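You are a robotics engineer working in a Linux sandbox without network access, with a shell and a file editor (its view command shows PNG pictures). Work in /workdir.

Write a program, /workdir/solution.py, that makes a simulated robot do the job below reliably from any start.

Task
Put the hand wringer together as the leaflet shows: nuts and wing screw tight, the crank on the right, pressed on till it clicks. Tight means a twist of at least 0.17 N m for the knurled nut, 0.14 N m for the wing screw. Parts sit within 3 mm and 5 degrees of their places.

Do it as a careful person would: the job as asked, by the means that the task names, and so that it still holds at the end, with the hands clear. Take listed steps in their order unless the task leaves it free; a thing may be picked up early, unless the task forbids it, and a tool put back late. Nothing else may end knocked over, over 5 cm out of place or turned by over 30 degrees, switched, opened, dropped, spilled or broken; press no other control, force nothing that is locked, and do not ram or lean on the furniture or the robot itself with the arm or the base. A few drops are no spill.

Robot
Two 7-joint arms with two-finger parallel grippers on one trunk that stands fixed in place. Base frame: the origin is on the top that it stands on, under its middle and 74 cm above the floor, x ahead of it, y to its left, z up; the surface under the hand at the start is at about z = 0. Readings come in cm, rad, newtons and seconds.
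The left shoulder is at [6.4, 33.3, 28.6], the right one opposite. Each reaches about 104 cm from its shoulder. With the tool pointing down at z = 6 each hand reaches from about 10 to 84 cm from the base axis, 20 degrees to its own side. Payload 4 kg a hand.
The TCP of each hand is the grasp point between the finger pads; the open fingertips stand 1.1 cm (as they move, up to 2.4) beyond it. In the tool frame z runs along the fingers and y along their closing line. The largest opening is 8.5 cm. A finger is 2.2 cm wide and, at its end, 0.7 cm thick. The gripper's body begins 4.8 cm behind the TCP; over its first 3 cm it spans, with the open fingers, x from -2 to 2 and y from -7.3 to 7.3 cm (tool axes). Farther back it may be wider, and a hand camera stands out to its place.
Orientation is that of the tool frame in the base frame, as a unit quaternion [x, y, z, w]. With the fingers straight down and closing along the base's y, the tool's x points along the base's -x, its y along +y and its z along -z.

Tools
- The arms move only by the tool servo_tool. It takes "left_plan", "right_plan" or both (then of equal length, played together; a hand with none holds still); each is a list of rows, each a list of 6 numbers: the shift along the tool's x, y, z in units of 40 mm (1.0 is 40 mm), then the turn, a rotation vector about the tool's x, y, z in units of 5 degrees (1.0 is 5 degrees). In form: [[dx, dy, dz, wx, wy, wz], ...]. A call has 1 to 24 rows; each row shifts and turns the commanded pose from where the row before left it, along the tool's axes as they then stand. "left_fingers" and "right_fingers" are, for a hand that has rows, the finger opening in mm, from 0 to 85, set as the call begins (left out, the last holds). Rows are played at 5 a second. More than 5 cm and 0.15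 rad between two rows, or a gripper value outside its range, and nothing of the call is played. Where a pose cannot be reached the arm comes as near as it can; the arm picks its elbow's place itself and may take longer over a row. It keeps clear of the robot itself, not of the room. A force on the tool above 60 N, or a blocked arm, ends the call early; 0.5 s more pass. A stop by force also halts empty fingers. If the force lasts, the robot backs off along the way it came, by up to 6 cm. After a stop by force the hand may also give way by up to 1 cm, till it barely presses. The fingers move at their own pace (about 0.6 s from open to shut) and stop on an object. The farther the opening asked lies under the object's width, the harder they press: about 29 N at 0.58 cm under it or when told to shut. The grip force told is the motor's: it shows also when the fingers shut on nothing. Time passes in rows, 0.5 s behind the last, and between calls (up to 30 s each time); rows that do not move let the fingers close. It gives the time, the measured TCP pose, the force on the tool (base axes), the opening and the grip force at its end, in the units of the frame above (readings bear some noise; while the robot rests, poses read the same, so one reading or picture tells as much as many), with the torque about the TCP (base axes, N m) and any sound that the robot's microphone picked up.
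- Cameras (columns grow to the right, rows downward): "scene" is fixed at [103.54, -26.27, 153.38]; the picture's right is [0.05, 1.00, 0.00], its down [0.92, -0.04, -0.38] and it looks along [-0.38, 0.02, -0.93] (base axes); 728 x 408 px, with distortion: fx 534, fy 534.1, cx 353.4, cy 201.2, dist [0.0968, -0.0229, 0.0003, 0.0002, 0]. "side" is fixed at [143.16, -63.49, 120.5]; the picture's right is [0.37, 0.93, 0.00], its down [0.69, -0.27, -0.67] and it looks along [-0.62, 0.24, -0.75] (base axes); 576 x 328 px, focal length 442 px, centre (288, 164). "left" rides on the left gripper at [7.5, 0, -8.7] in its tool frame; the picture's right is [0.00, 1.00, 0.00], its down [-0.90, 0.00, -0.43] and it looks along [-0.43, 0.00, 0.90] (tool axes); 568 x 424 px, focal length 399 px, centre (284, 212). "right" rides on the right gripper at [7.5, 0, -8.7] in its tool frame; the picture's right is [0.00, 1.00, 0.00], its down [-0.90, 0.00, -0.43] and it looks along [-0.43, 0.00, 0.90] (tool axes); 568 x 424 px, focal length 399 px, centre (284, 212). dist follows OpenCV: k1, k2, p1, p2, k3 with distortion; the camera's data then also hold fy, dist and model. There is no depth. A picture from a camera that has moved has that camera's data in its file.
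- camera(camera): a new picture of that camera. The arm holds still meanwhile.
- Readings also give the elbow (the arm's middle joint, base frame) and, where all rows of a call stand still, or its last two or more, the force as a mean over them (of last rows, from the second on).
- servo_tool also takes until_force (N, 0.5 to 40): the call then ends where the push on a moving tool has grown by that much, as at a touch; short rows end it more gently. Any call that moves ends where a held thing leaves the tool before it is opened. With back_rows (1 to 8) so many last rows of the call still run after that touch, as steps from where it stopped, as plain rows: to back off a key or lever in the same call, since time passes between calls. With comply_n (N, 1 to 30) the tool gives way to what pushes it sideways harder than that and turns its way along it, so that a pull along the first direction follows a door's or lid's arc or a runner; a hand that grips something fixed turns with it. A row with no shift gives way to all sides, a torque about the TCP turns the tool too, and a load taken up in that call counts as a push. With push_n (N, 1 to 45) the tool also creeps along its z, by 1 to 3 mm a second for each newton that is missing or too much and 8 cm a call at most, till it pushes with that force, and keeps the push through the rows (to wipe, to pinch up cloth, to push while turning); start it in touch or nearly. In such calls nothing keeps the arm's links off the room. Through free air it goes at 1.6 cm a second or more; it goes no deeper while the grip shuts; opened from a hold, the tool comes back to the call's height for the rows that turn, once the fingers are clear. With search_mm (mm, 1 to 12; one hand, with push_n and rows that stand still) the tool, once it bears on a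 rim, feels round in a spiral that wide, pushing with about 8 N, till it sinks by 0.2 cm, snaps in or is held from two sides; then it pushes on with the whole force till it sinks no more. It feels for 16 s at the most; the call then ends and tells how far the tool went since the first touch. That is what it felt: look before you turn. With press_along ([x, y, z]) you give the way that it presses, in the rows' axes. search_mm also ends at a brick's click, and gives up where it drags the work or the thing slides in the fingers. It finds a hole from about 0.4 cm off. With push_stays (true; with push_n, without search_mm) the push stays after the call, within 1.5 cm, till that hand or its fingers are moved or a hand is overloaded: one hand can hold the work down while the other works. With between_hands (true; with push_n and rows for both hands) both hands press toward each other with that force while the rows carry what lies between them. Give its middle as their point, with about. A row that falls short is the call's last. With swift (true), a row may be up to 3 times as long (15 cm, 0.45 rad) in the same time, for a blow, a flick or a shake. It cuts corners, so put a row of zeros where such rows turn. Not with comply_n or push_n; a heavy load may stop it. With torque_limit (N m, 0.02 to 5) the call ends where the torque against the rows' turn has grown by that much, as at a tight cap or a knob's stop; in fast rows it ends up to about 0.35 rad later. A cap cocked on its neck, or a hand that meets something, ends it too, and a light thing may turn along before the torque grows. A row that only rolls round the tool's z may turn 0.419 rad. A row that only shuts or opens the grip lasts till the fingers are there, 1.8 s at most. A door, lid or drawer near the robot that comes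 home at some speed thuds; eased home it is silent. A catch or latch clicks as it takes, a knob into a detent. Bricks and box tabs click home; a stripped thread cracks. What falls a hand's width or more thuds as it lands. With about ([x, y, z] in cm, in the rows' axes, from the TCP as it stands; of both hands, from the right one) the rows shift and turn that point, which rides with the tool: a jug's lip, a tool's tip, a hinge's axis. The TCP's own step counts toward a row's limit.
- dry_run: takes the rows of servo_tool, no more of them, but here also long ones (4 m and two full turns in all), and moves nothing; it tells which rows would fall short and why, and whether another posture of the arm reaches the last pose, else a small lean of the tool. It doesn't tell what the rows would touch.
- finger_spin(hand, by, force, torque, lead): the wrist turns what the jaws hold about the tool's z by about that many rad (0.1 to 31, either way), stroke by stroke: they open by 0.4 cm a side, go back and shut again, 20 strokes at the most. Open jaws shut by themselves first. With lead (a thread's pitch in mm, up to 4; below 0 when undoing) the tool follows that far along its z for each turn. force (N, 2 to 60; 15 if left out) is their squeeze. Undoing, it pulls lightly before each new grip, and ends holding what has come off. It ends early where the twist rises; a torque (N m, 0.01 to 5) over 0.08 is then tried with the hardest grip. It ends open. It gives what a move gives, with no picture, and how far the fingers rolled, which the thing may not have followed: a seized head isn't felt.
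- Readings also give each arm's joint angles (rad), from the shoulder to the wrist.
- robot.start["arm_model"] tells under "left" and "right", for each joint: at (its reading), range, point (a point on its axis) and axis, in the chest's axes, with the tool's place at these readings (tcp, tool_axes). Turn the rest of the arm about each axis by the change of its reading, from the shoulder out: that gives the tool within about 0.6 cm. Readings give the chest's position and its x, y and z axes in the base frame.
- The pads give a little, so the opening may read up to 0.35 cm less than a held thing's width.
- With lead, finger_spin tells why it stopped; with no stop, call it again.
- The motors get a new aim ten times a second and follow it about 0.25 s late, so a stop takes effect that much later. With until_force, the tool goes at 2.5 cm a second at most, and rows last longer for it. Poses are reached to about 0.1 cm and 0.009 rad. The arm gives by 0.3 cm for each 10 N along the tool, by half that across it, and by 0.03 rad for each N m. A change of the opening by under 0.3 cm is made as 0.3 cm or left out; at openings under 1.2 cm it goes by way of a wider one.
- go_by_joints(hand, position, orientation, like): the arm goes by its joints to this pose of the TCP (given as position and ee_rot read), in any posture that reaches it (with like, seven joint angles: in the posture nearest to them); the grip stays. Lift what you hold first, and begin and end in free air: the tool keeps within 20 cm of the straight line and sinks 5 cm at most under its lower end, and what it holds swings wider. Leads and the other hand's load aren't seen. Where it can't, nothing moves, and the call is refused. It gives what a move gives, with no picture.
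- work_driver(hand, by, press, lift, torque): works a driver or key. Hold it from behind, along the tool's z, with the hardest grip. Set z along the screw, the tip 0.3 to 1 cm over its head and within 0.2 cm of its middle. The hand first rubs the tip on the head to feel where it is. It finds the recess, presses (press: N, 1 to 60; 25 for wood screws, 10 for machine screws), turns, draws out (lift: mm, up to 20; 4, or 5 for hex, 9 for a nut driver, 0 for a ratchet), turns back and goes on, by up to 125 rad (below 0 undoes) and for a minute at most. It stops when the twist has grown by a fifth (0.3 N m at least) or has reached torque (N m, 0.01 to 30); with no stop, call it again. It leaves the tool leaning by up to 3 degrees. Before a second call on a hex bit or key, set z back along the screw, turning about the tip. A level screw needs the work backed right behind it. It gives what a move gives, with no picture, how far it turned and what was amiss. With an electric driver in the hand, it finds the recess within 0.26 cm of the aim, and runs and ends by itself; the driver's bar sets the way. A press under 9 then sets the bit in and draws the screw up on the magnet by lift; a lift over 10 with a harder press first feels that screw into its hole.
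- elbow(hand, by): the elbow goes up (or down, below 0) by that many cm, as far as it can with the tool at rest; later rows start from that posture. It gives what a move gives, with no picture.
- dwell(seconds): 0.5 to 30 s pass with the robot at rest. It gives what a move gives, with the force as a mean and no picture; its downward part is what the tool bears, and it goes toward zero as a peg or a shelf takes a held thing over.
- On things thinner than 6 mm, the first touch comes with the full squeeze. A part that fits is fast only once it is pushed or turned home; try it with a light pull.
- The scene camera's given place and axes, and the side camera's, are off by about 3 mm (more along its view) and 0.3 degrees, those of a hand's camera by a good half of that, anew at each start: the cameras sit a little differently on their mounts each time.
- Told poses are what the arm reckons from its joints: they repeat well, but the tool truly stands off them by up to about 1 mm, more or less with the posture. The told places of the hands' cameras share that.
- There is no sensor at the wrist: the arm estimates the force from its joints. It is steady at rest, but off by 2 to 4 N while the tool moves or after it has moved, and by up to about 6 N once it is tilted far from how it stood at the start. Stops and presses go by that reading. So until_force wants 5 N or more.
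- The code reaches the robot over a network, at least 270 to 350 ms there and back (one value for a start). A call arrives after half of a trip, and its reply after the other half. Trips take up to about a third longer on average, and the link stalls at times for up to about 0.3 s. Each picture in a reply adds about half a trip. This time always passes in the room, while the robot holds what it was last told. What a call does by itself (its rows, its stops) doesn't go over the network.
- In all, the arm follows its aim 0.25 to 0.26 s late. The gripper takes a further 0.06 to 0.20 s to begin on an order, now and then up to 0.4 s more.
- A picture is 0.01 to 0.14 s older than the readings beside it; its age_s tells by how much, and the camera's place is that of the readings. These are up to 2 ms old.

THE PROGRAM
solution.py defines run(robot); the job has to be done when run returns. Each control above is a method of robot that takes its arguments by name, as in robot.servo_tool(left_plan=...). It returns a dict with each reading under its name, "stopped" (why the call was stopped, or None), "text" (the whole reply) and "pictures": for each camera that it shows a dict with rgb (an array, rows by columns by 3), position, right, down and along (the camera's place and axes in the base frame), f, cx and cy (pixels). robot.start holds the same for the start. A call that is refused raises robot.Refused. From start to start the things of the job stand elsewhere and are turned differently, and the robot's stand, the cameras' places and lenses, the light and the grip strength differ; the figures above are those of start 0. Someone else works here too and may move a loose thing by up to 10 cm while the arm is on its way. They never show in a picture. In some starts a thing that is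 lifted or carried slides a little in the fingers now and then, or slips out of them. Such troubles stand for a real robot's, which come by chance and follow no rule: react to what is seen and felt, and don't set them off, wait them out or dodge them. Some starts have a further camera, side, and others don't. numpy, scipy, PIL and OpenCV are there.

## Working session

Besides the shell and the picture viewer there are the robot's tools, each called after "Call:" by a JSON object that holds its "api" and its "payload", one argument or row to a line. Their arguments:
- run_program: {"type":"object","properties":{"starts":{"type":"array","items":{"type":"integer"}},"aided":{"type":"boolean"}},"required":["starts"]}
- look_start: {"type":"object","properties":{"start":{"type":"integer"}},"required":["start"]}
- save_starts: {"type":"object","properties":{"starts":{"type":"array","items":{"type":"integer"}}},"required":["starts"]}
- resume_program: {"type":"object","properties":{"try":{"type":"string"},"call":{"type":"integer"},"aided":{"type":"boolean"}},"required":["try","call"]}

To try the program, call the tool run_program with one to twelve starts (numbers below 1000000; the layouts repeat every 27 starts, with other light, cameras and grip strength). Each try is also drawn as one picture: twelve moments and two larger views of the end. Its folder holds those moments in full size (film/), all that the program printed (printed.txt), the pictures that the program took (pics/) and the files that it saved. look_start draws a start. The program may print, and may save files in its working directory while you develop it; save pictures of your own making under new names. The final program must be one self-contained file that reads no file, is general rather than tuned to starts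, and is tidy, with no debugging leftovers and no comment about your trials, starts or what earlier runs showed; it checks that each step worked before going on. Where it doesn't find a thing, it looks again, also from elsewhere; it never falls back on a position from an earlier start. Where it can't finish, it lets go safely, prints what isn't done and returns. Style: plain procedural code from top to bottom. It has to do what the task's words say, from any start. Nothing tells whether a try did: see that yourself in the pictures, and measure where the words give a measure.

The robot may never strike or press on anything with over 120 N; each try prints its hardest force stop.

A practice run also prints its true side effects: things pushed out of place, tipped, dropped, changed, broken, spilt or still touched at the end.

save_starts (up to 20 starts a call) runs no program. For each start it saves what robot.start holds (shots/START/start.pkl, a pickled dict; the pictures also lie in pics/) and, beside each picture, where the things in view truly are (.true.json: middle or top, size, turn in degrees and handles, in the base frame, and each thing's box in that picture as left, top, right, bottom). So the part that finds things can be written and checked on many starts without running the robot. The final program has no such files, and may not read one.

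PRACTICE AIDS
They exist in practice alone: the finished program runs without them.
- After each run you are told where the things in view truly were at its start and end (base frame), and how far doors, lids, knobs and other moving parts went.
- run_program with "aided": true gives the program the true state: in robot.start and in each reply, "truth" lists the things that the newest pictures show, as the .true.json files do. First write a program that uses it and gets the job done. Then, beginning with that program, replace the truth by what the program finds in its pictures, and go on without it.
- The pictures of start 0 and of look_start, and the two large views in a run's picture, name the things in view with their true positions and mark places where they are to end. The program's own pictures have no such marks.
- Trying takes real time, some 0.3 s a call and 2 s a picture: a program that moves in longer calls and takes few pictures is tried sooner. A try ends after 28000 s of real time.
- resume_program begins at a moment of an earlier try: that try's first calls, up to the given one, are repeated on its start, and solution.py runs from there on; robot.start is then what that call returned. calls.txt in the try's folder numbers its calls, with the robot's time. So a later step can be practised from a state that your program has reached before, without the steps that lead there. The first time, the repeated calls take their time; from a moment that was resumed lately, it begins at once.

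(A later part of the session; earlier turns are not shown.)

```bash
cd /workdir && ls . dev src && cat dev/cfg.json && wc -l src/*.py
```

```text
.:
dev
pics
runs
shots
solution.py
src
start0
v

dev:
__pycache__
build.sh
cfg.json
dimfit.py
dv.py
fake.py
fake_more.py
fitfing.py
fitgeo.py
fk.sh
geo.pkl
geo.py
hook.py
kin.py
layouts.pkl
lg.sh
lib.py
ls.sh
map.pkl
mklay.py
models.py
montage.py
old
show.py
sub.py
t1.py
t10.py
t11.py
t2.py
t3.py
t4.py
t5.py
t6.py
t7.py
t8.py
t9.py
t_tmp.py
truth.py
vis.py
w.py
x_a.py
x_b.py
x_c.py
x_d.py
x_e.py
x_survey.py

src:
a_geometry.py
b_parts.py
c_seeing.py
d_moving.py
e_knowing.py
f_planning.py
g_handling.py
h_fitting.py
z_run.py
{}
  197 src/a_geometry.py
  159 src/b_parts.py
  293 src/c_seeing.py
  326 src/d_moving.py
  238 src/e_knowing.py
   97 src/f_planning.py
  145 src/g_handling.py
  299 src/h_fitting.py
   68 src/z_run.py
 1822 total
```

```bash
cd /workdir && cat src/a_geometry.py src/b_parts.py
```

```text
"""Puts the hand wringer together as its leaflet shows.

Lengths are in cm and angles in degrees; a pose is a 4 x 4 matrix in the robot's base frame.
The wringer's own axes: x to its right (the crank's end), y to its back, z up from the table.
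"""
import itertools
import re
from functools import lru_cache
from types import SimpleNamespace as Record

import cv2
import numpy as np
from scipy.spatial import ConvexHull
from scipy.spatial.transform import Rotation


class Stuck(Exception):
    """A step that cannot be done."""


class Mishap(Exception):
    """Something went otherwise than planned; the step can be tried again."""


# ---------------------------------------------------------------- poses

def unit(vectors):
    vectors = np.asarray(vectors, float)
    return vectors / (np.linalg.norm(vectors, axis=-1, keepdims=True) + 1e-12)


def pose(position=(0, 0, 0), rotation=np.eye(3)):
    T = np.eye(4)
    T[:3, :3], T[:3, 3] = rotation, position
    return T


def shift(x=0, y=0, z=0):
    return pose((x, y, z))


def turn(x=0, y=0, z=0):
    return pose(rotation=cv2.Rodrigues(np.radians([x, y, z]))[0])


def twist(step):
    """The pose made of a shift and a rotation vector; steps_of undoes it."""
    return shift(*step[:3]) @ turn(*step[3:])


def steps_of(T):
    return np.r_[T[:3, 3], Rotation.from_matrix(T[:3, :3]).as_rotvec(degrees=True)]


def dot(a, b):
    return (a * b).sum(-1, keepdims=True)


def inv(T):
    return pose(-T[:3, :3].T @ T[:3, 3], T[:3, :3].T)


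def apply(T, points):
    return np.asarray(points, float) @ T[:3, :3].T + T[:3, 3]


def apart(A, B):
    """Distance and angle between two poses."""
    step = steps_of(inv(A) @ B)
    return np.linalg.norm(step[:3]), np.linalg.norm(step[3:])


def bearing_of(vector):
    return np.degrees(np.arctan2(vector[1], vector[0]))


def aligned(axis):
    """The shortest turn that brings z onto the axis."""
    normal = np.cross((0, 0, 1), unit(axis))
    return turn(*unit(normal + (1e-9, 0, 0)) * np.degrees(np.arccos(np.clip(unit(axis)[2], -1, 1))))


DOWN = turn(x=180)


# ---------------------------------------------------------------- shapes: unions of convex solids

def box(xs, ys, zs):
    return np.array(list(itertools.product(xs, ys, zs)), float)


def rod(profile, x=0, y=0, sides=24):
    """An upright round solid from its (radius, height) pairs."""
    angles = (np.arange(sides) + .5) * 2 * np.pi / sides
    return np.concatenate([np.c_[x + r * np.cos(angles), y + r * np.sin(angles), np.full(sides, z)]
                           for r, z in profile])


def along_x(corners):
    return corners[:, [2, 0, 1]]


def mirrored(solids, axes='xy'):
    for axis in axes:
        solids = solids + [corners * np.where(np.arange(3) == 'xy'.index(axis), -1, 1) for corners in solids]
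    return solids


def depth_in(planes, points):
    """How far the points lie outside a solid; below 0 inside."""
    return (points @ planes[:, :3].T + planes[:, 3]).max(1)


def shape(solids, holes=(), spacing=.25):
    """The solids' planes, and points along their outer edges. holes: (x, y, z, radius), underneath if z is 0."""
    planes, edges = [], []
    for corners in solids:
        hull = ConvexHull(corners)
        planes.append(np.unique(hull.equations.round(5), axis=0))
        normals = hull.equations[:, :3]
        for face, neighbours in enumerate(hull.neighbors):
            for k, other in enumerate(neighbours):
                if other > face and normals[face] @ normals[other] < .9995:
                    a, b = corners[np.delete(hull.simplices[face], k)]
                    count = max(1, round(np.linalg.norm(b - a) / spacing))
                    edges += [(a + (b - a) * (i + .5) / count, unit(b - a), normals[face], normals[other])
                              for i in range(count)]
    points, tangents, ones, others = np.array(edges).transpose(1, 0, 2)
    cosine = (ones * others).sum(1)
    outer = np.ones(len(points), bool)
    for one, other in ((ones, others), (others, ones)):
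        onward = unit(one - cosine[:, None] * other)
        for probe in (points + .03 * onward - .004 * other, points + .03 * one):
            for solid in planes:
                outer &= depth_in(solid, probe) > 0
    edges = list(np.array(edges)[outer])
    for x, y, z, radius in holes:
        face = (0, 0, 1 if z else -1)
        edges += [(spoke * radius + (x, y, z), np.cross(spoke, face), face, face) for spoke in rod([(1, 0)], sides=12)]
    points, tangents, ones, others = np.array(edges).transpose(1, 0, 2)
    cosine = (ones * others).sum(1)
    corners = np.concatenate(solids)
    low, high = corners.min(0), corners.max(0)
    inner = np.random.default_rng(0).uniform(low, high, (12000, 3))
    inner = inner[np.min([depth_in(solid, inner) for solid in planes], 0) < -.05][:80]
    return Record(planes=planes, bounds=np.array([(s.min(0), s.max(0)) for s in solids]), corners=corners,
                  middle=(low + high) / 2, radius=np.linalg.norm(high - low) / 2, low=low, high=high,
                  points=points, tangents=tangents, ones=ones, others=others, inner=inner,
                  sharp=(cosine < .8) | (cosine > .9999))


def gap(body, others, enough=2.):
    """The least distance between a (shape, pose) and several others, told up to enough."""
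    least = enough
    for other in others:
        if np.linalg.norm(apply(body[1], body[0].middle) - apply(other[1], other[0].middle)) \
                > body[0].radius + other[0].radius + least:
            continue
        for (one, A), (two, B) in ((body, other), (other, body)):
            points = apply(inv(B) @ A, one.points)
            points = points[((points > two.low - least) & (points < two.high + least)).all(1)]
            if len(points):
                close = ((points.max(0) > two.bounds[:, 0] - least) & (points.min(0) < two.bounds[:, 1] + least))
                for k in np.flatnonzero(close.all(1)):
                    least = min(least, depth_in(two.planes[k], points).min())
    return least


def overlap(body, others):
    """The share of a body that lies inside others."""
    inside = np.zeros(len(body[0].inner), bool)
    for form, T in others:
        points = apply(inv(T) @ body[1], body[0].inner)
        for planes in form.planes if ((points > form.low) & (points < form.high)).all(1).any() else ():
            inside |= depth_in(planes, points) < 0
    return inside.mean()


def hidden(points, eye, bodies):
    """Which points the bodies hide from the eye."""
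    covered = np.zeros(len(points), bool)
    for form, T in bodies:
        starts, end = apply(inv(T), points), apply(inv(T), eye)
        lengths = np.linalg.norm(end - starts, axis=1)
        rays = (end - starts) / lengths[:, None]
        middles = form.bounds.mean(1) - end
        radii = np.linalg.norm(np.ptp(form.bounds, axis=1), axis=1) / 2
        near = (middles ** 2).sum(1) - (rays @ middles.T) ** 2 < radii ** 2
        for k in np.flatnonzero(near.any(0)):
            planes, some = form.planes[k], np.flatnonzero(near[:, k] & ~covered)
            slope = rays[some] @ planes[:, :3].T
            cut = -(starts[some] @ planes[:, :3].T + planes[:, 3] + .01) / np.where(slope == 0, 1e-9, slope)
            enters = np.where(slope < 0, cut, .08).max(1, initial=.08)
            covered[some] = enters < np.minimum(np.where(slope >= 0, cut, np.inf).min(1), lengths[some])
    return covered


# ---------------------------------------------------------------- the wringer and the robot, as shapes

POST_X, POST_TOP, STUD_Y, PIN_X, PIN_Y, PIN_TOP, ROLLER_Z = 13., 20.47, 2.25, 7.5, 6.21, 11.52, 9.75

FRAME = shape(
    [box((-15.95, 15.95), (-7.97, 7.97), (0, 4.25)), box((-15.15, 15.15), (-7.35, 7.35), (4.25, 5.48))]
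    + mirrored([np.r_[box((12.03, 13.97), (1.32, 3.07), (5.4, 19.98)), box((12.03, 13.97), (1.58, 3.07), (POST_TOP,))],
                np.r_[box((12.03, 13.97), (3.07, 4.18), (5.4,)), box((12.03, 13.97), (3.07, 3.08), (8.84,))],
                box((3.04, 4.96), (3.07, 3.42), (5.4, 6.)),
                rod([(.59, 5.4), (.59, 10.14)], PIN_X, PIN_Y),
                rod([(.29, 10.14), (.29, 11.37), (.17, PIN_TOP)], PIN_X, PIN_Y, 12),
                rod([(.72, 5.4), (.72, 5.98)], 13.5, 5.8, 6)])
    + mirrored([box((12.03, 13.97), (-1.32, 1.32), (5.4, 7.86)), box((11.18, 12.03), (-1.18, 1.18), (5.4, 6.))], 'x')
    + [rod([(.3, POST_TOP), (.3, 22.63), (.2, 22.73)], end * POST_X, end * STUD_Y, 12) for end in (1, -1)],
    spacing=.4)
LEAFLET = shape([apply(turn(x=60), box((-21, 21), (0, 30.2), (-.2, 0)))], spacing=1.)
PAN = shape([box((-10.8, 10.8), (-2.7, 2.7), (0, .2))] + mirrored([box((-10.5, 10.5), (2.69, 2.9), (0, 1.57))], 'y')
            + mirrored([box((10.79, 11), (-2.4, 2.4), (0, 1.57))], 'x')
            + mirrored([np.r_[box((10.5,), (2.69, 2.9), (0, 1.57)), box((10.79, 11), (2.4,), (0, 1.57)),
                              box((10.85,), (2.75,), (0, 1.57))]]), spacing=.3)
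BEARING = shape([box((-1.45, 1.45), (-1.24, 1.24), (0, 1.4))]
                + mirrored([np.r_[box((-1.45, 1.45), (.55, 1.24), (1.4,)), box((-1.45, 1.45), (.7, 1.24), (5.65,))]], 'y')
                + mirrored([box((1.07, 1.45), (1.24, 1.79), (0, 5.65))]), spacing=.2)
ROLLER_SOLIDS = [along_x(rod([(1.7, -11.36), (1.8, -11.26), (1.8, 11.26), (1.7, 11.36)], sides=32)),
                 along_x(rod([(.49, -14.75), (.49, 14.75)], sides=16))]
STUB_SOLIDS = [along_x(rod([(.73, 14.68), (.73, 15.)], sides=16)), along_x(rod([(.49, 15.), (.49, 16.73)], sides=16))]
SHORT_ROLLER, LONG_ROLLER = shape(ROLLER_SOLIDS, spacing=.4), shape(ROLLER_SOLIDS + STUB_SOLIDS, spacing=.4)
BLOCK = shape([box((-1.45, 1.45), (-1.24, 1.24), (0, 1.78)), rod([(.35, 1.78), (.35, 2.88), (.25, 3.)], sides=16)]
              + mirrored([box((1.07, 1.45), (1.24, 1.79), (0, 1.78))]), spacing=.2)
SPRING = shape([rod([(.72, 0), (.82, .2), (.82, 2.), (.72, 2.2)])], [(0, 0, 0, .58), (0, 0, 2.2, .58)], spacing=.2)
BAR = shape([box((-14.47, 14.47), (-1.14, 1.14), (0, .9)), box((-11.9, 11.9), (-1.66, 1.66), (0, .9)),
             rod([(.25, .9), (.25, 1.5)], sides=12)])
PAD = shape([rod([(1.18, 0), (1.18, .9), (1.06, 1.)])], [(0, 0, 0, .3)], spacing=.2)
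TOP_BAR = shape([box((-9.55, 9.55), (-1.65, 1.65), (0, 1.15)), rod([(1.15, 1.15), (1.15, 2.)])]
                + mirrored([np.r_[box((9.55,), (-1.65, 1.65), (0, 1.15)), box((11.5, 14.52), (-3.09, 3.09), (0, 1.15))]], 'x'),
                [(0, 0, 2., .43), (POST_X, STUD_Y, 1.15, .34), (-POST_X, -STUD_Y, 1.15, .34)])
NUT = shape([rod([(.85, 0), (.85, .5)]), rod([(1.14, .5), (1.23, .59), (1.23, 1.51), (1.14, 1.6)])],
            [(0, 0, 0, .33), (0, 0, 1.6, .33)], spacing=.2)
WING_SCREW = shape([rod([(.86, 0), (.86, 2.3)]), box((-2.17, 2.17), (-.53, .53), (1.06, 2.25)),
                    rod([(.4, -2.8), (.4, 0)], sides=12)], spacing=.2)
HOLDER = shape([box((-1.18, 1.18), (-1.18, 1.18), (0, 3.15))])
BOARD = shape([box((-10, 10), (-2.6, 2.6), (0, 1.1))], [(PIN_X, 0, 1.1, .34), (-PIN_X, 0, 1.1, .34)])
CRANK = shape([along_x(rod([(.98, 0), (.98, 2.61)])), box((2., 2.58), (0, 7.55), (-.6, .6)),
               along_x(rod([(.76, 2.58), (.98, 5.), (.96, 7.25), (.7, 7.5)], 6.81))], spacing=.2)
CRANK.inner = np.r_[box((.5, 1.3, 2.1), (-.5, 0, .5), (0,)), box((2.3,), np.arange(1, 6, .33), (.2,))]
CRADLE = shape([box((-10, 10), (-2.5, 2.5), (0, .4))] + mirrored([box((8.2, 9.4), (1, 2.4), (.4, 1.5))]), spacing=.5)

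HANDS = ('right', 'left')
OPEN, UPPER_ARM, FOREARM, WRIST = 8.5, 42.1, 31.4, 31.
CAMERA = pose((7.5, 0, -8.7), Rotation.from_matrix([[0, -.9026, -.4304], [1, 0, 0], [0, -.4304, .9026]]).as_matrix())
TRUNK = shape([rod([(4.6, 0), (4.6, 3), (3.4, 10)], sides=12), rod([(2.6, 10), (2.6, 90)], sides=12)], spacing=1.)
LIMB = shape([rod([(2.5, -4.6), (4.8, -2), (4.8, 14), (2.5, 16.6)], sides=10)], spacing=2.)


def tips_of(opening):
    """How far the fingertips stand beyond the TCP."""
    return np.sqrt(5.75 ** 2 - (opening / 2 - .57) ** 2) - 3.32


def finger(inner, outer, tip, half=1.1):
    angles = np.radians([0, 22.5, 45, 67.5, 90])
    outline = [(half, tip - 3.73)] + list(zip(half - .48 + .48 * np.cos(angles), tip - .48 + .48 * np.sin(angles)))
    return np.concatenate([box((-x, x), (inner, outer), (z,)) for x, z in outline])


@lru_cache(None)
def hand_shape(millimetres):
    """The gripper at this opening, with its camera and the wrist, in the tool frame."""
    y, tip = millimetres / 20, tips_of(millimetres / 10)
    pivot = tip - 4.43

    def link(half, *joints):
        return np.concatenate([along_x(rod([(.6, -half), (.6, half)], *joint, sides=8)) for joint in joints])

    return shape(mirrored([finger(y, y + .68, tip),
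                           np.r_[box((-.8, .8), (y + .6,), (tip - .4,)), box((-.8, .8), (y + .6, y + 1.35), (tip - 1.6, pivot))],
                           link(1.95, (y + .75, pivot), (1.27, -7.75)),
                           link(1.4, (y + .75, pivot), (y + 2.65, pivot - .4), (6.3, -6.2 - .62 * y), (3.1, -8.4))], 'y')
                 + [np.r_[box((-2, 2), (-2, 2), (-4.8,)), box((-2, 2), (-4.2, 4.2), (-7.8,))],
                    rod([(4.2, -7.8), (4.8, -14), (4.8, -36)], sides=12), box((-5.5, -3), (-2, 2), (-8.3, -12.2)),
                    box((3, 10), (-1.4, 1.4), (-9.4, -12)), box((8, 10), (-1.4, 1.4), (-8.2, -9.4)),
                    box((3.3, 8.2), (-4.7, 4.7), (-13.3, -17))], spacing=.5)


def hand_at(opening, T):
    return hand_shape(round(min(opening, OPEN) * 10)), T


def resting(form, x=0, y=0, z=0):
    """A shape turned so, on the table."""
    return shift(z=-apply(turn(x, y, z), form.corners)[:, 2].min()) @ turn(x, y, z)


def grips(width, place, rolls=(0, 180), slides=(0,), leans=(0, 12, -12, 24, -24, 36, -36), bite=.6, cost=0., axes=np.eye(4)):
    """Ways to hold a part for its seat: tool poses in its axes, with the fingertips bite beyond the place."""
    return [Record(width=width, cost=cost + abs(lean) / 12 + abs(slide), seats=True,
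                   T=shift(*place) @ axes @ turn(z=roll) @ shift(slide) @ turn(y=lean) @ DOWN @ shift(z=bite - tips_of(width)))
            for slide in slides for roll in rolls for lean in leans]


def tipping_grips(form, width, place, rolls=(0, 180)):
    """Ways to hold a part from all round, with the fingertips clear of each side on which it may lie."""
    holds = []
    for roll, lean in itertools.product(rolls, range(-180, 180, 15)):
        corners = apply(turn(z=-roll) @ shift(*-np.array(place)), form.corners)
        T = turn(y=lean) @ DOWN @ shift(z=.6 - tips_of(width))
        tips = apply(T, finger(0, 0, tips_of(width)))
        back = np.where(T[:3, 2] > .45, np.minimum(corners.max(0) - .18 - tips.max(0), 0),
                        np.where(T[:3, 2] < -.45, np.maximum(corners.min(0) + .18 - tips.min(0), 0), 0))
        holds.append(Record(width=width, cost=4., seats=False, T=shift(*place) @ turn(z=roll) @ pose(back) @ T))
    return holds


def kind(form, colour, holds=(), turns=2, ready=(np.eye(4),), sides=({},), mark=None):
    """turns: how often it looks the same in a turn (0: always); ready: how it is laid out at first;
    sides: how it can be set on the table; mark: what tells it apart."""
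    return Record(form=form, colour=colour, holds=holds, turns=turns, ready=ready, mark=mark,
                  rests=[resting(form, **angles) for angles in sides], poses=np.array([hold.T for hold in holds]))


def round_kind(form, colour, width, height):
    holds = grips(width, (0, 0, height), ALL_ROUND, (0, .45, -.45)) + tipping_grips(form, width, form.middle, ALL_ROUND)
    return kind(form, colour, holds, 0, sides=({}, dict(y=90)))


def slide_kind(form, colour, height, aside, middle):
    holds = (grips(2.9, (0, 0, height), ACROSS) + grips(3.58, (0, 0, aside), slides=(1, -1), cost=2)
             + tipping_grips(form, 2.9, (0, 0, middle), ACROSS) + tipping_grips(form, 3.58, (0, 0, middle)))
    return kind(form, colour, holds, sides=({}, dict(x=90), dict(y=90)))


ACROSS, ALL_ROUND = (90, 270), range(0, 360, 15)
KINDS = {
    'frame': kind(FRAME, 'green'),
    'leaflet': kind(LEAFLET, 'print', turns=1, ready=[shift(z=.6)]),
    'cradle': kind(CRADLE, 'black'),
    'holder': kind(HOLDER, 'black'),
    'top bar': kind(TOP_BAR, 'green', grips(3.3, (0, 0, .85))),
    'feed board': kind(BOARD, 'wood', grips(5.2, (0, 0, .85))),
    'long roller': kind(LONG_ROLLER, 'pale', grips(3.6, (0, 0, 0), bite=1.1), 1, [shift(z=2.2)],
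                        mark=shape(STUB_SOLIDS, spacing=.1)),
    'short roller': kind(SHORT_ROLLER, 'pale', grips(3.6, (0, 0, 0), slides=(0, 1.3, -1.3), bite=1.1), ready=[shift(z=2.2)]),
    'drip pan': kind(PAN, 'pale', grips(5.8, (0, 0, 1.))),
    'pressure bar': kind(BAR, 'pale', grips(3.35, (0, 0, .8))),
    'crank': kind(CRANK, 'green', [hold for y in (3., 3.8) for hold in grips(
        .58, (2.29, y, 0), leans=(0, 14, -14, 22, -22), bite=.35, cost=y / 3, axes=turn(x=180) @ turn(z=90))],
        1, [resting(CRANK), resting(CRANK, x=180)], (dict(x=180),)),
    'pressure block': slide_kind(BLOCK, 'red', 1.1, 1.1, .9),
    'spring': round_kind(SPRING, 'blue', 1.7, 1.6),
    'thrust pad': round_kind(PAD, 'orange', 2.35, .85),
    'knurled nut': round_kind(NUT, 'brass', 2.46, 1.1),
    'bearing block': slide_kind(BEARING, 'black', 4.95, 4.5, 2.8),
    'wing screw': kind(WING_SCREW, 'black', grips(1.72, (0, 0, 1.5))
                       + grips(4.4, (0, 0, 1.7), ACROSS, leans=range(-48, 49, 12), cost=1), 2, [shift(z=3.15)], (dict(x=90),)),
}
PAIRS = ('feed board', 'pressure block', 'spring', 'knurled nut', 'bearing block')
STANDS = {'long roller': 'cradle', 'short roller': 'cradle', 'wing screw': 'holder'}
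```

```bash
cd /workdir && cat src/c_seeing.py
```

```text
# ---------------------------------------------------------------- finding shapes in pictures

# hue from and to (degrees), least and most saturation, least and most brightness (the table's is 1)
COLOURS = {'green': (95, 175, .14, 1, .1, 2), 'red': (345, 374, .33, 1, .15, 2), 'blue': (195, 240, .2, 1, .1, 2),
           'orange': (14, 36, .3, 1, .3, 2), 'brass': (30, 62, .38, 1, .15, 2), 'wood': (22, 56, .17, .75, .4, 2),
           'black': (0, 360, 0, .25, 0, .56), 'pale': (0, 360, 0, .22, .45, 9)}


def view_of(shot, bodies):
    """A picture without its distortion, its camera, and the bodies of the robot that stand in it."""
    rgb, focal, centre = shot['rgb'], shot['f'], np.array([shot['cx'], shot['cy']]) - .5
    if 'dist' in shot:
        lens = np.array([[focal, 0, centre[0]], [0, shot.get('fy', focal), centre[1]], [0, 0, 1]])
        grid = cv2.initUndistortRectifyMap(lens, np.array(shot['dist']), None, np.c_[lens[:, 0], (0, focal, 0), lens[:, 2]],
                                           rgb.shape[1::-1], cv2.CV_32FC1)
        rgb = cv2.remap(rgb, *grid, cv2.INTER_CUBIC, borderMode=cv2.BORDER_REPLICATE)
    image = cv2.GaussianBlur(rgb.astype(np.float32), (0, 0), .7)
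    pixels = image[::3, ::3].reshape(-1, 3)
    grey = pixels[(np.ptp(pixels, axis=1) < .25 * pixels.max(1)) & (pixels.max(1) > 70)]
    white = np.median(grey, 0) if len(grey) > 200 else np.full(3, 180.)
    change = np.hypot(*[np.linalg.norm(np.gradient(image, axis=axis), axis=2) for axis in (0, 1)])
    axes = Rotation.from_matrix(np.array([shot['right'], shot['down'], shot['along']]).T).as_matrix()
    hsv = cv2.cvtColor(image / np.float32(white), cv2.COLOR_RGB2HSV)
    grain = max(2., 2 * np.median(change[image.min(2) < 245]))
    corners = cv2.cornerMinEigenVal(hsv[..., 2], 3) > .0003
    window = (int(8 * focal / max(shot['position'][2], 20)),) * 2
    printed = cv2.blur(np.float32(corners & (hsv[..., 1] < .3) & (hsv[..., 2] > .6)), window) > .17
    return Record(image=image, hsv=hsv, grain=grain, printed=printed, focal=focal, centre=centre,
                  size=np.array(rgb.shape[1::-1]), T=pose(shot['position'], axes), bodies=bodies)


def project(view, points):
    seen = apply(inv(view.T), points)
    return seen[:, :2] / np.maximum(seen[:, 2:], .1) * view.focal + view.centre


def on_level(view, pixels, z):
    rays = np.c_[(pixels - view.centre) / view.focal, np.ones(len(pixels))] @ view.T[:3, :3].T
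    return view.T[:3, 3] + rays * (z - view.T[2, 3]) / np.minimum(rays[:, 2:], -.05)


def in_sight(view, points, others=()):
    pixels = project(view, points)
    seen = ((pixels > 4) & (pixels < view.size - 5)).all(1)
    seen[seen] = ~hidden(points[seen], view.T[:3, 3], view.bodies + list(others))
    return seen


def coloured(view, colour, pixels):
    columns, rows = np.round(pixels).astype(int).T
    if colour == 'print':
        return view.printed[rows, columns]
    first, last, *limits = COLOURS[colour]
    hue, saturation, value = view.hsv[rows, columns].T
    return (((hue - first) % 360 <= last - first) & (saturation >= limits[0]) & (saturation <= limits[1])
            & (value >= limits[2]) & (value <= limits[3]))


def facing(form, eye):
    """The edge points that make an outline or a sharp edge toward the eye."""
    one, other = ((eye - form.points) * form.ones).sum(1), ((eye - form.points) * form.others).sum(1)
    return np.flatnonzero((one * other < 0) | (form.sharp & (one > 0) & (other > 0)))


def outline(view, form, T, others):
    some = facing(form, apply(inv(T), view.T[:3, 3]))
    return some[in_sight(view, apply(T, form.points[some]), [(form, T)] + list(others))]


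def nearest_edges(view, form, T, some, reach):
    """For each edge point: the way across its edge in the picture, how far off an edge shows, and how clearly."""
    pixels = project(view, apply(T, form.points[some]))
    along = unit(project(view, apply(T, form.points[some] + .01 * form.tangents[some])) - pixels)
    across = np.c_[along[:, 1], -along[:, 0]]
    steps = np.arange(-np.ceil(reach) - 1, np.ceil(reach) + 1.1, .5)
    lines = [cv2.remap(view.image, np.float32((pixels + side * along)[:, None] + steps[:, None] * across[:, None]),
                       None, cv2.INTER_LINEAR, borderMode=cv2.BORDER_REPLICATE) for side in (-1.5, 0, 1.5)]
    change = np.linalg.norm(sum(lines)[:, 2:] - sum(lines)[:, :-2], axis=2) / 3
    askew = np.linalg.norm(lines[2] - lines[0], axis=2)[:, 2:-2] / 3
    before, peak, after, steps = change[:, :-2], change[:, 1:-1], change[:, 2:], steps[2:-2]
    clear = np.where((peak > before) & (peak >= after) & (peak > view.grain) & (askew < .6 * peak), peak, 0)
    best = np.arange(len(some)), (clear / (clear + 12) * np.exp(-.5 * (steps / reach) ** 2)).argmax(1)
    offsets = steps[best[1]] + .25 * (before - after)[best] / np.minimum((before + after - 2 * peak)[best], -1e-6)
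    return across, np.where(clear[best] > 0, offsets, 0), clear[best] / (clear[best] + 8)


def pixels_per_cm(view, form, T):
    return view.focal / np.linalg.norm(apply(T, form.middle) - view.T[:3, 3])


def fit(form, T, views, slack, others=(), reach=.5, pivot=None):
    """Moves a shape onto its edges in the views. slack: how far it may be off along and about the pivot's axes."""
    pivot = T if pivot is None else pivot
    stiffness, step = np.diag(1 / np.maximum(slack, 1e-3) ** 2), np.zeros(6)

    def placed(change):
        return pivot @ twist(change) @ inv(pivot) @ T

    for stage, share in enumerate((1, .7, .45, .25, .12, 0)):
        if stage % 3 == 0:
            outlines = [(view, outline(view, form, placed(step), others)) for view in views]
        rows = []
        for view, some in outlines:
            if len(some) > 3:
                span = max(1.5, share * reach * pixels_per_cm(view, form, T))
                across, offsets, weights = nearest_edges(view, form, placed(step), some, span)
                at = np.array([(project(view, apply(placed(step + nudge), form.points[some])) * across).sum(1)
                               for nudge in np.r_[np.zeros((1, 6)), np.eye(6) * .01]])
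                rows.append(np.c_[(at[1:] - at[0]).T / .01, offsets, weights * min(1, 9 / np.sqrt(len(some))),
                                  np.full(len(some), span)])
        if not rows:
            break
        slopes, (offsets, weights, spans) = np.concatenate(rows)[:, :6], np.concatenate(rows)[:, 6:].T
        change = np.zeros(6)
        for width in (1, .5, .3):
            trusted = slopes.T * (weights ** 2 / (1 + ((offsets - slopes @ change) / (width * spans)) ** 2))
            change = np.linalg.solve(trusted @ slopes + stiffness, trusted @ offsets - stiffness @ step)
        step = step + change
    return placed(step)


def support(form, T, views, others=(), colour=None, across=(0, 0, 0)):
    """How well the views bear a shape out, from 0 to 1, and how much of its outline they have in sight.

    With across, edges that run that way do not count."""
    found, tinted, in_view = [], [], 0.
    for view in views:
        some = outline(view, form, T, others)
        if len(some) > 3:
            span = 1 + .03 * pixels_per_cm(view, form, T)
            _, offsets, weights = nearest_edges(view, form, T, some, span)
            found += list(((weights > 0) & (np.abs(offsets) < span))[np.abs(form.tangents[some] @ (across @ T[:3, :3])) < .7])
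            in_view = max(in_view, len(some) / len(facing(form, apply(inv(T), view.T[:3, 3]))))
            if colour:
                points = apply(T, form.inner)
                tinted += list(coloured(view, colour, project(view, points[in_sight(view, points, others)])))
    if not found:
        return 0., 0.
    return np.mean(found) * (min(1., np.mean(tinted) / .75) if len(tinted) > 5 else 1.), in_view


def edge_pixels(view):
    """The edges of a picture: pixels, and the way they run."""
    slopes = [np.int16(cv2.Sobel(view.image, cv2.CV_32F, *order)) for order in ((1, 0), (0, 1))]
    rows, columns = np.nonzero(cv2.Canny(*slopes, 5 * view.grain, 8 * view.grain, L2gradient=True))
    dx, dy = (slope[rows, columns].astype(float) for slope in slopes)
    channel = np.arange(len(rows)), (dx ** 2 + dy ** 2).argmax(1)
    return np.c_[columns, rows].astype(float), unit(np.c_[-dy[channel], dx[channel]])


def candidates(sort, rest, views, centre, span, others, count):
    """The likeliest poses of a shape that rests so, within span of the centre, by its level edges and its colour."""
    form = sort.form
    cell = float(np.clip(form.radius / 20, .16, .35))
    some = facing(form, apply(inv(rest), (0, 0, 1000)))
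    some = some[~hidden(form.points[some], apply(inv(rest), (0, 0, 1000)), [(form, np.eye(4))])]
    tangents = form.tangents[some] @ rest[:3, :3].T
    level = np.random.default_rng(0).permutation(np.flatnonzero(np.abs(tangents[:, 2]) < .3))[:90]
    edges, ways = apply(rest, form.points[some][level]), bearing_of(tangents[level].T)
    inner = apply(rest, form.inner[:0 if sort.colour == 'pale' else 24])
    points, layer = np.r_[edges, inner], max(1.5, form.radius / 6)
    heights = np.r_[np.round(edges[:, 2] * 2) / 2, np.round(inner[:, 2] / layer) * layer]
    border = int(np.linalg.norm(points[:, :2], axis=1).max() / cell) + 2
    inside = 2 * int(span / cell) + 1
    size, corner = inside + 2 * border, np.array(centre[:2]) - (inside // 2 + border) * cell
    grid = corner + cell * np.indices((size, size)).reshape(2, -1).T
    coarse = corner + 4 * cell * (np.indices((size // 4 + 1,) * 2).reshape(2, -1).T + .5)
    maps = {}
    for z in set(heights):
        hits, looks = np.zeros((13, size, size), np.uint8), np.zeros((size, size), np.uint8)
        for view in views:
            seen = in_sight(view, np.c_[coarse, np.full(len(coarse), z)], others).reshape(size // 4 + 1, -1)
            seen = seen.repeat(4, 0).repeat(4, 1)[:size, :size]
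            looks += seen
            if z in heights[:len(edges)]:
                if not hasattr(view, 'edges'):
                    view.edges = edge_pixels(view)
                spots = on_level(view, view.edges[0], z)
                runs = bearing_of((on_level(view, view.edges[0] + view.edges[1], z) - spots).T) / 15
                i, j = np.round((spots[:, :2] - corner) / cell).astype(int).T
                keep = (i >= 0) & (j >= 0) & (i < size) & (j < size)
                marks = np.zeros((12, size, size), np.uint8)
                for side in (-.5, .5):
                    marks[np.round(runs[keep] + side).astype(int) % 12, i[keep], j[keep]] = 1
                hits[:12] += np.array([cv2.dilate(mark, np.ones((3, 3))) for mark in marks]) * seen
            if z in heights[len(edges):]:
                pixels = project(view, np.c_[grid[seen.ravel()], np.full(seen.sum(), z)])
                hits[12][seen] += coloured(view, sort.colour, np.clip(pixels, 0, view.size - 1))
        maps[z] = np.uint8((hits + np.float32(.1)) / (looks + np.float32(.3)) * 40)
    turns = sort.turns if rest[2, 2] > .99 else 1
    yaws = np.arange(0, 360 / turns, np.degrees(1.5 / (border - 2))) if turns else [0.]
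    best, best_yaw = np.zeros((inside, inside), np.uint16), np.zeros((inside, inside))
    for yaw in yaws:
        score = np.zeros((inside, inside), np.uint16)
        cues = np.r_[np.round((ways + yaw) / 15).astype(int) % 12, np.full(len(inner), 12)]
        cells = np.round(apply(turn(z=yaw), points)[:, :2] / cell).astype(int) + border
        for (i, j), z, cue in zip(cells, heights, cues):
            score += maps[z][cue, i:i + inside, j:j + inside] * np.uint8(3 if cue == 12 else 1)
        best_yaw[score > best] = yaw
        best = np.maximum(best, score)
    poses = []
    for _ in range(count):
        i, j = np.unravel_index(best.argmax(), best.shape)
        poses.append(shift(*(corner + cell * (np.array([i, j]) + border))) @ turn(z=best_yaw[i, j]) @ rest)
        clear = int(min(1.5, form.radius) / cell)
        best[max(0, i - clear):i + clear + 1, max(0, j - clear):j + clear + 1] = 0
    return poses


ON_TABLE = (1, 1, .02, .1, .1, 15)


def settled(sort, T, views, others, reach=.5, slack=ON_TABLE):
    """A resting shape fitted to the views: its support, how much of it is in sight, and its pose."""
    T = fit(sort.form, T, views, slack, others, reach, pose(apply(T, sort.form.middle)))
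    return *support(sort.form, T, views, others, sort.colour), T


def all_pixels(view, stride=1):
    return np.indices(view.size[::-1])[::-1, ::stride, ::stride].transpose(1, 2, 0)


def patches(view, colour, known, others):
    """Where the view shows patches of a colour, apart from the known bodies: on the table or on the others."""
    grid, eye = all_pixels(view, 2), view.T[:3, 3]
    mask = np.uint8(coloured(view, colour, grid.reshape(-1, 2))).reshape(grid.shape[:2])
    cell = 2 * eye[2] / view.focal
    kernel = np.ones((int(.5 / cell) + 1,) * 2, np.uint8)
    mask = cv2.morphologyEx(mask, cv2.MORPH_CLOSE, kernel)
    mask[mask > 0] = ~hidden(on_level(view, grid[mask > 0], 0), eye, view.bodies + known)
    _, _, sizes, centres = cv2.connectedComponentsWithStats(cv2.morphologyEx(mask, cv2.MORPH_OPEN, kernel))
    spots = []
    for area, centre in zip(sizes[1:, 4] * cell ** 2, centres[1:]):
        if .7 < area < 90:
            ray = np.linspace(eye, on_level(view, 2 * centre[None], 0)[0], 200)[1:]
            spots.append(ray[~hidden(ray, eye, others)][-1] + 1.2 * unit(ray[0] - ray[1]))
    return spots


def cue_maps(view, colour, point, others):
    """How far each pixel is from an edge, for eight ways that it may run, and from the colour; and whether
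    something hides what lies there as deep in the picture as the point."""
    (pixels, runs), (breadth, height), coarse = edge_pixels(view), view.size, all_pixels(view, 4)
    marks, (columns, rows) = np.ones((9, height, breadth), np.uint8), np.int32(pixels.T)
    for side in (-.5, .5):
        marks[np.round(bearing_of(runs.T) / 22.5 + side).astype(int) % 8, rows, columns] = 0
    marks[8] = ~coloured(view, colour, all_pixels(view).reshape(-1, 2)).reshape(height, breadth)
    rays = np.insert((coarse.reshape(-1, 2) - view.centre) / view.focal, 2, 1, axis=1)
    covered = hidden(apply(view.T, rays * apply(inv(view.T), point)[2]), view.T[:3, 3], view.bodies + others)
    covered = covered.reshape(coarse.shape[:2]).repeat(4, 0).repeat(4, 1)[:height, :breadth]
    covered[[0, -1]], covered[:, [0, -1]] = True, True
    return np.array([cv2.distanceTransform(mark, cv2.DIST_L2, 3) for mark in marks]), covered


def likeness(form, some, axes, middles, view, maps, blur):
    """For many poses of a shape at once: how near these points of its edges come to edges and to its colour."""
    offsets, eyes = form.points[some] - form.middle, ((view.T[:3, 3] - middles)[:, None] @ axes)[:, 0]
    one, other = (eyes @ faces[some].T - dot(offsets, faces[some]).T for faces in (form.ones, form.others))
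    shown = (one * other < 0) | (form.sharp[some] & (one > 0) & (other > 0))
    to_camera = axes.transpose(0, 2, 1) @ view.T[:3, :3]
    seen, runs = (offsets - eyes[:, None]) @ to_camera, form.tangents[some] @ to_camera
    flat = seen[..., :2] / seen[..., 2:]
    columns, rows = np.clip(flat * view.focal + view.centre + .5, 0, view.size - 1).astype(int).transpose(2, 0, 1)
    way = np.round(bearing_of((runs[..., :2] - flat * runs[..., 2:]).T).T / 22.5).astype(int) % 8
    edge, tint = (1 / (1 + (maps[0][cue, rows, columns] * seen[..., 2] / view.focal / blur) ** 2) for cue in (way, 8))
    edge, tint = np.where(maps[1][rows, columns], .4, (edge, tint))
    return ((edge * shown).sum(1) / (shown.sum(1) + 1) + .3) * tint.mean(1)


def tumbled(sort, T, views, others):
    """A part near T that may lie askew, a small one any way up: its support, how much is in sight, and its pose."""
    form, chance, middle = sort.form, np.random.default_rng(0), apply(T, sort.form.middle)
    maps = [cue_maps(view, sort.colour, middle, others) for view in views]
    some, count = chance.permutation(len(form.points))[:120], 1500
    axes = Rotation.from_rotvec(chance.normal(size=(count, 3)) * (9 if form.radius < 6 else .12)).as_matrix() @ T[:3, :3]
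    middles, best = middle + chance.normal(size=(count, 3)) * .6, []
    for blur in np.geomspace(.8, .08, 16):
        family, count = 1 + 1600 // count, int(count * .72)
        strides = chance.normal(size=(len(axes), family, 6)) * chance.uniform(0, blur, (len(axes), family, 1))
        strides[:, 0] = 0
        middles = (middles[:, None] + strides[..., :3]).reshape(-1, 3)
        axes = Rotation.from_rotvec(strides[..., 3:].reshape(-1, 3) * 1.5 / form.radius).as_matrix() @ axes.repeat(family, 0)
        scores = sum(likeness(form, some, axes, middles, view, cues, blur) for view, cues in zip(views, maps))
        scores -= np.maximum(-(axes[:, 2] @ (form.points[some] - form.middle).T).min(1) - middles[:, 2], 0)
        heirs = scores.reshape(-1, family).argmax(1) + np.arange(0, len(scores), family)
        heirs = heirs[np.argsort(-scores[heirs])[:count]]
        axes, middles = axes[heirs], middles[heirs]
    for rotation, middle in zip(axes, middles):
        T = fit(form, pose(middle, rotation) @ pose(-form.middle), views, (.2, .2, .2, 5, 5, 5), others, .2, pose(middle))
        best.append((*support(form, T, views, others, sort.colour), T))
    return max(best, key=lambda one: one[0])
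```

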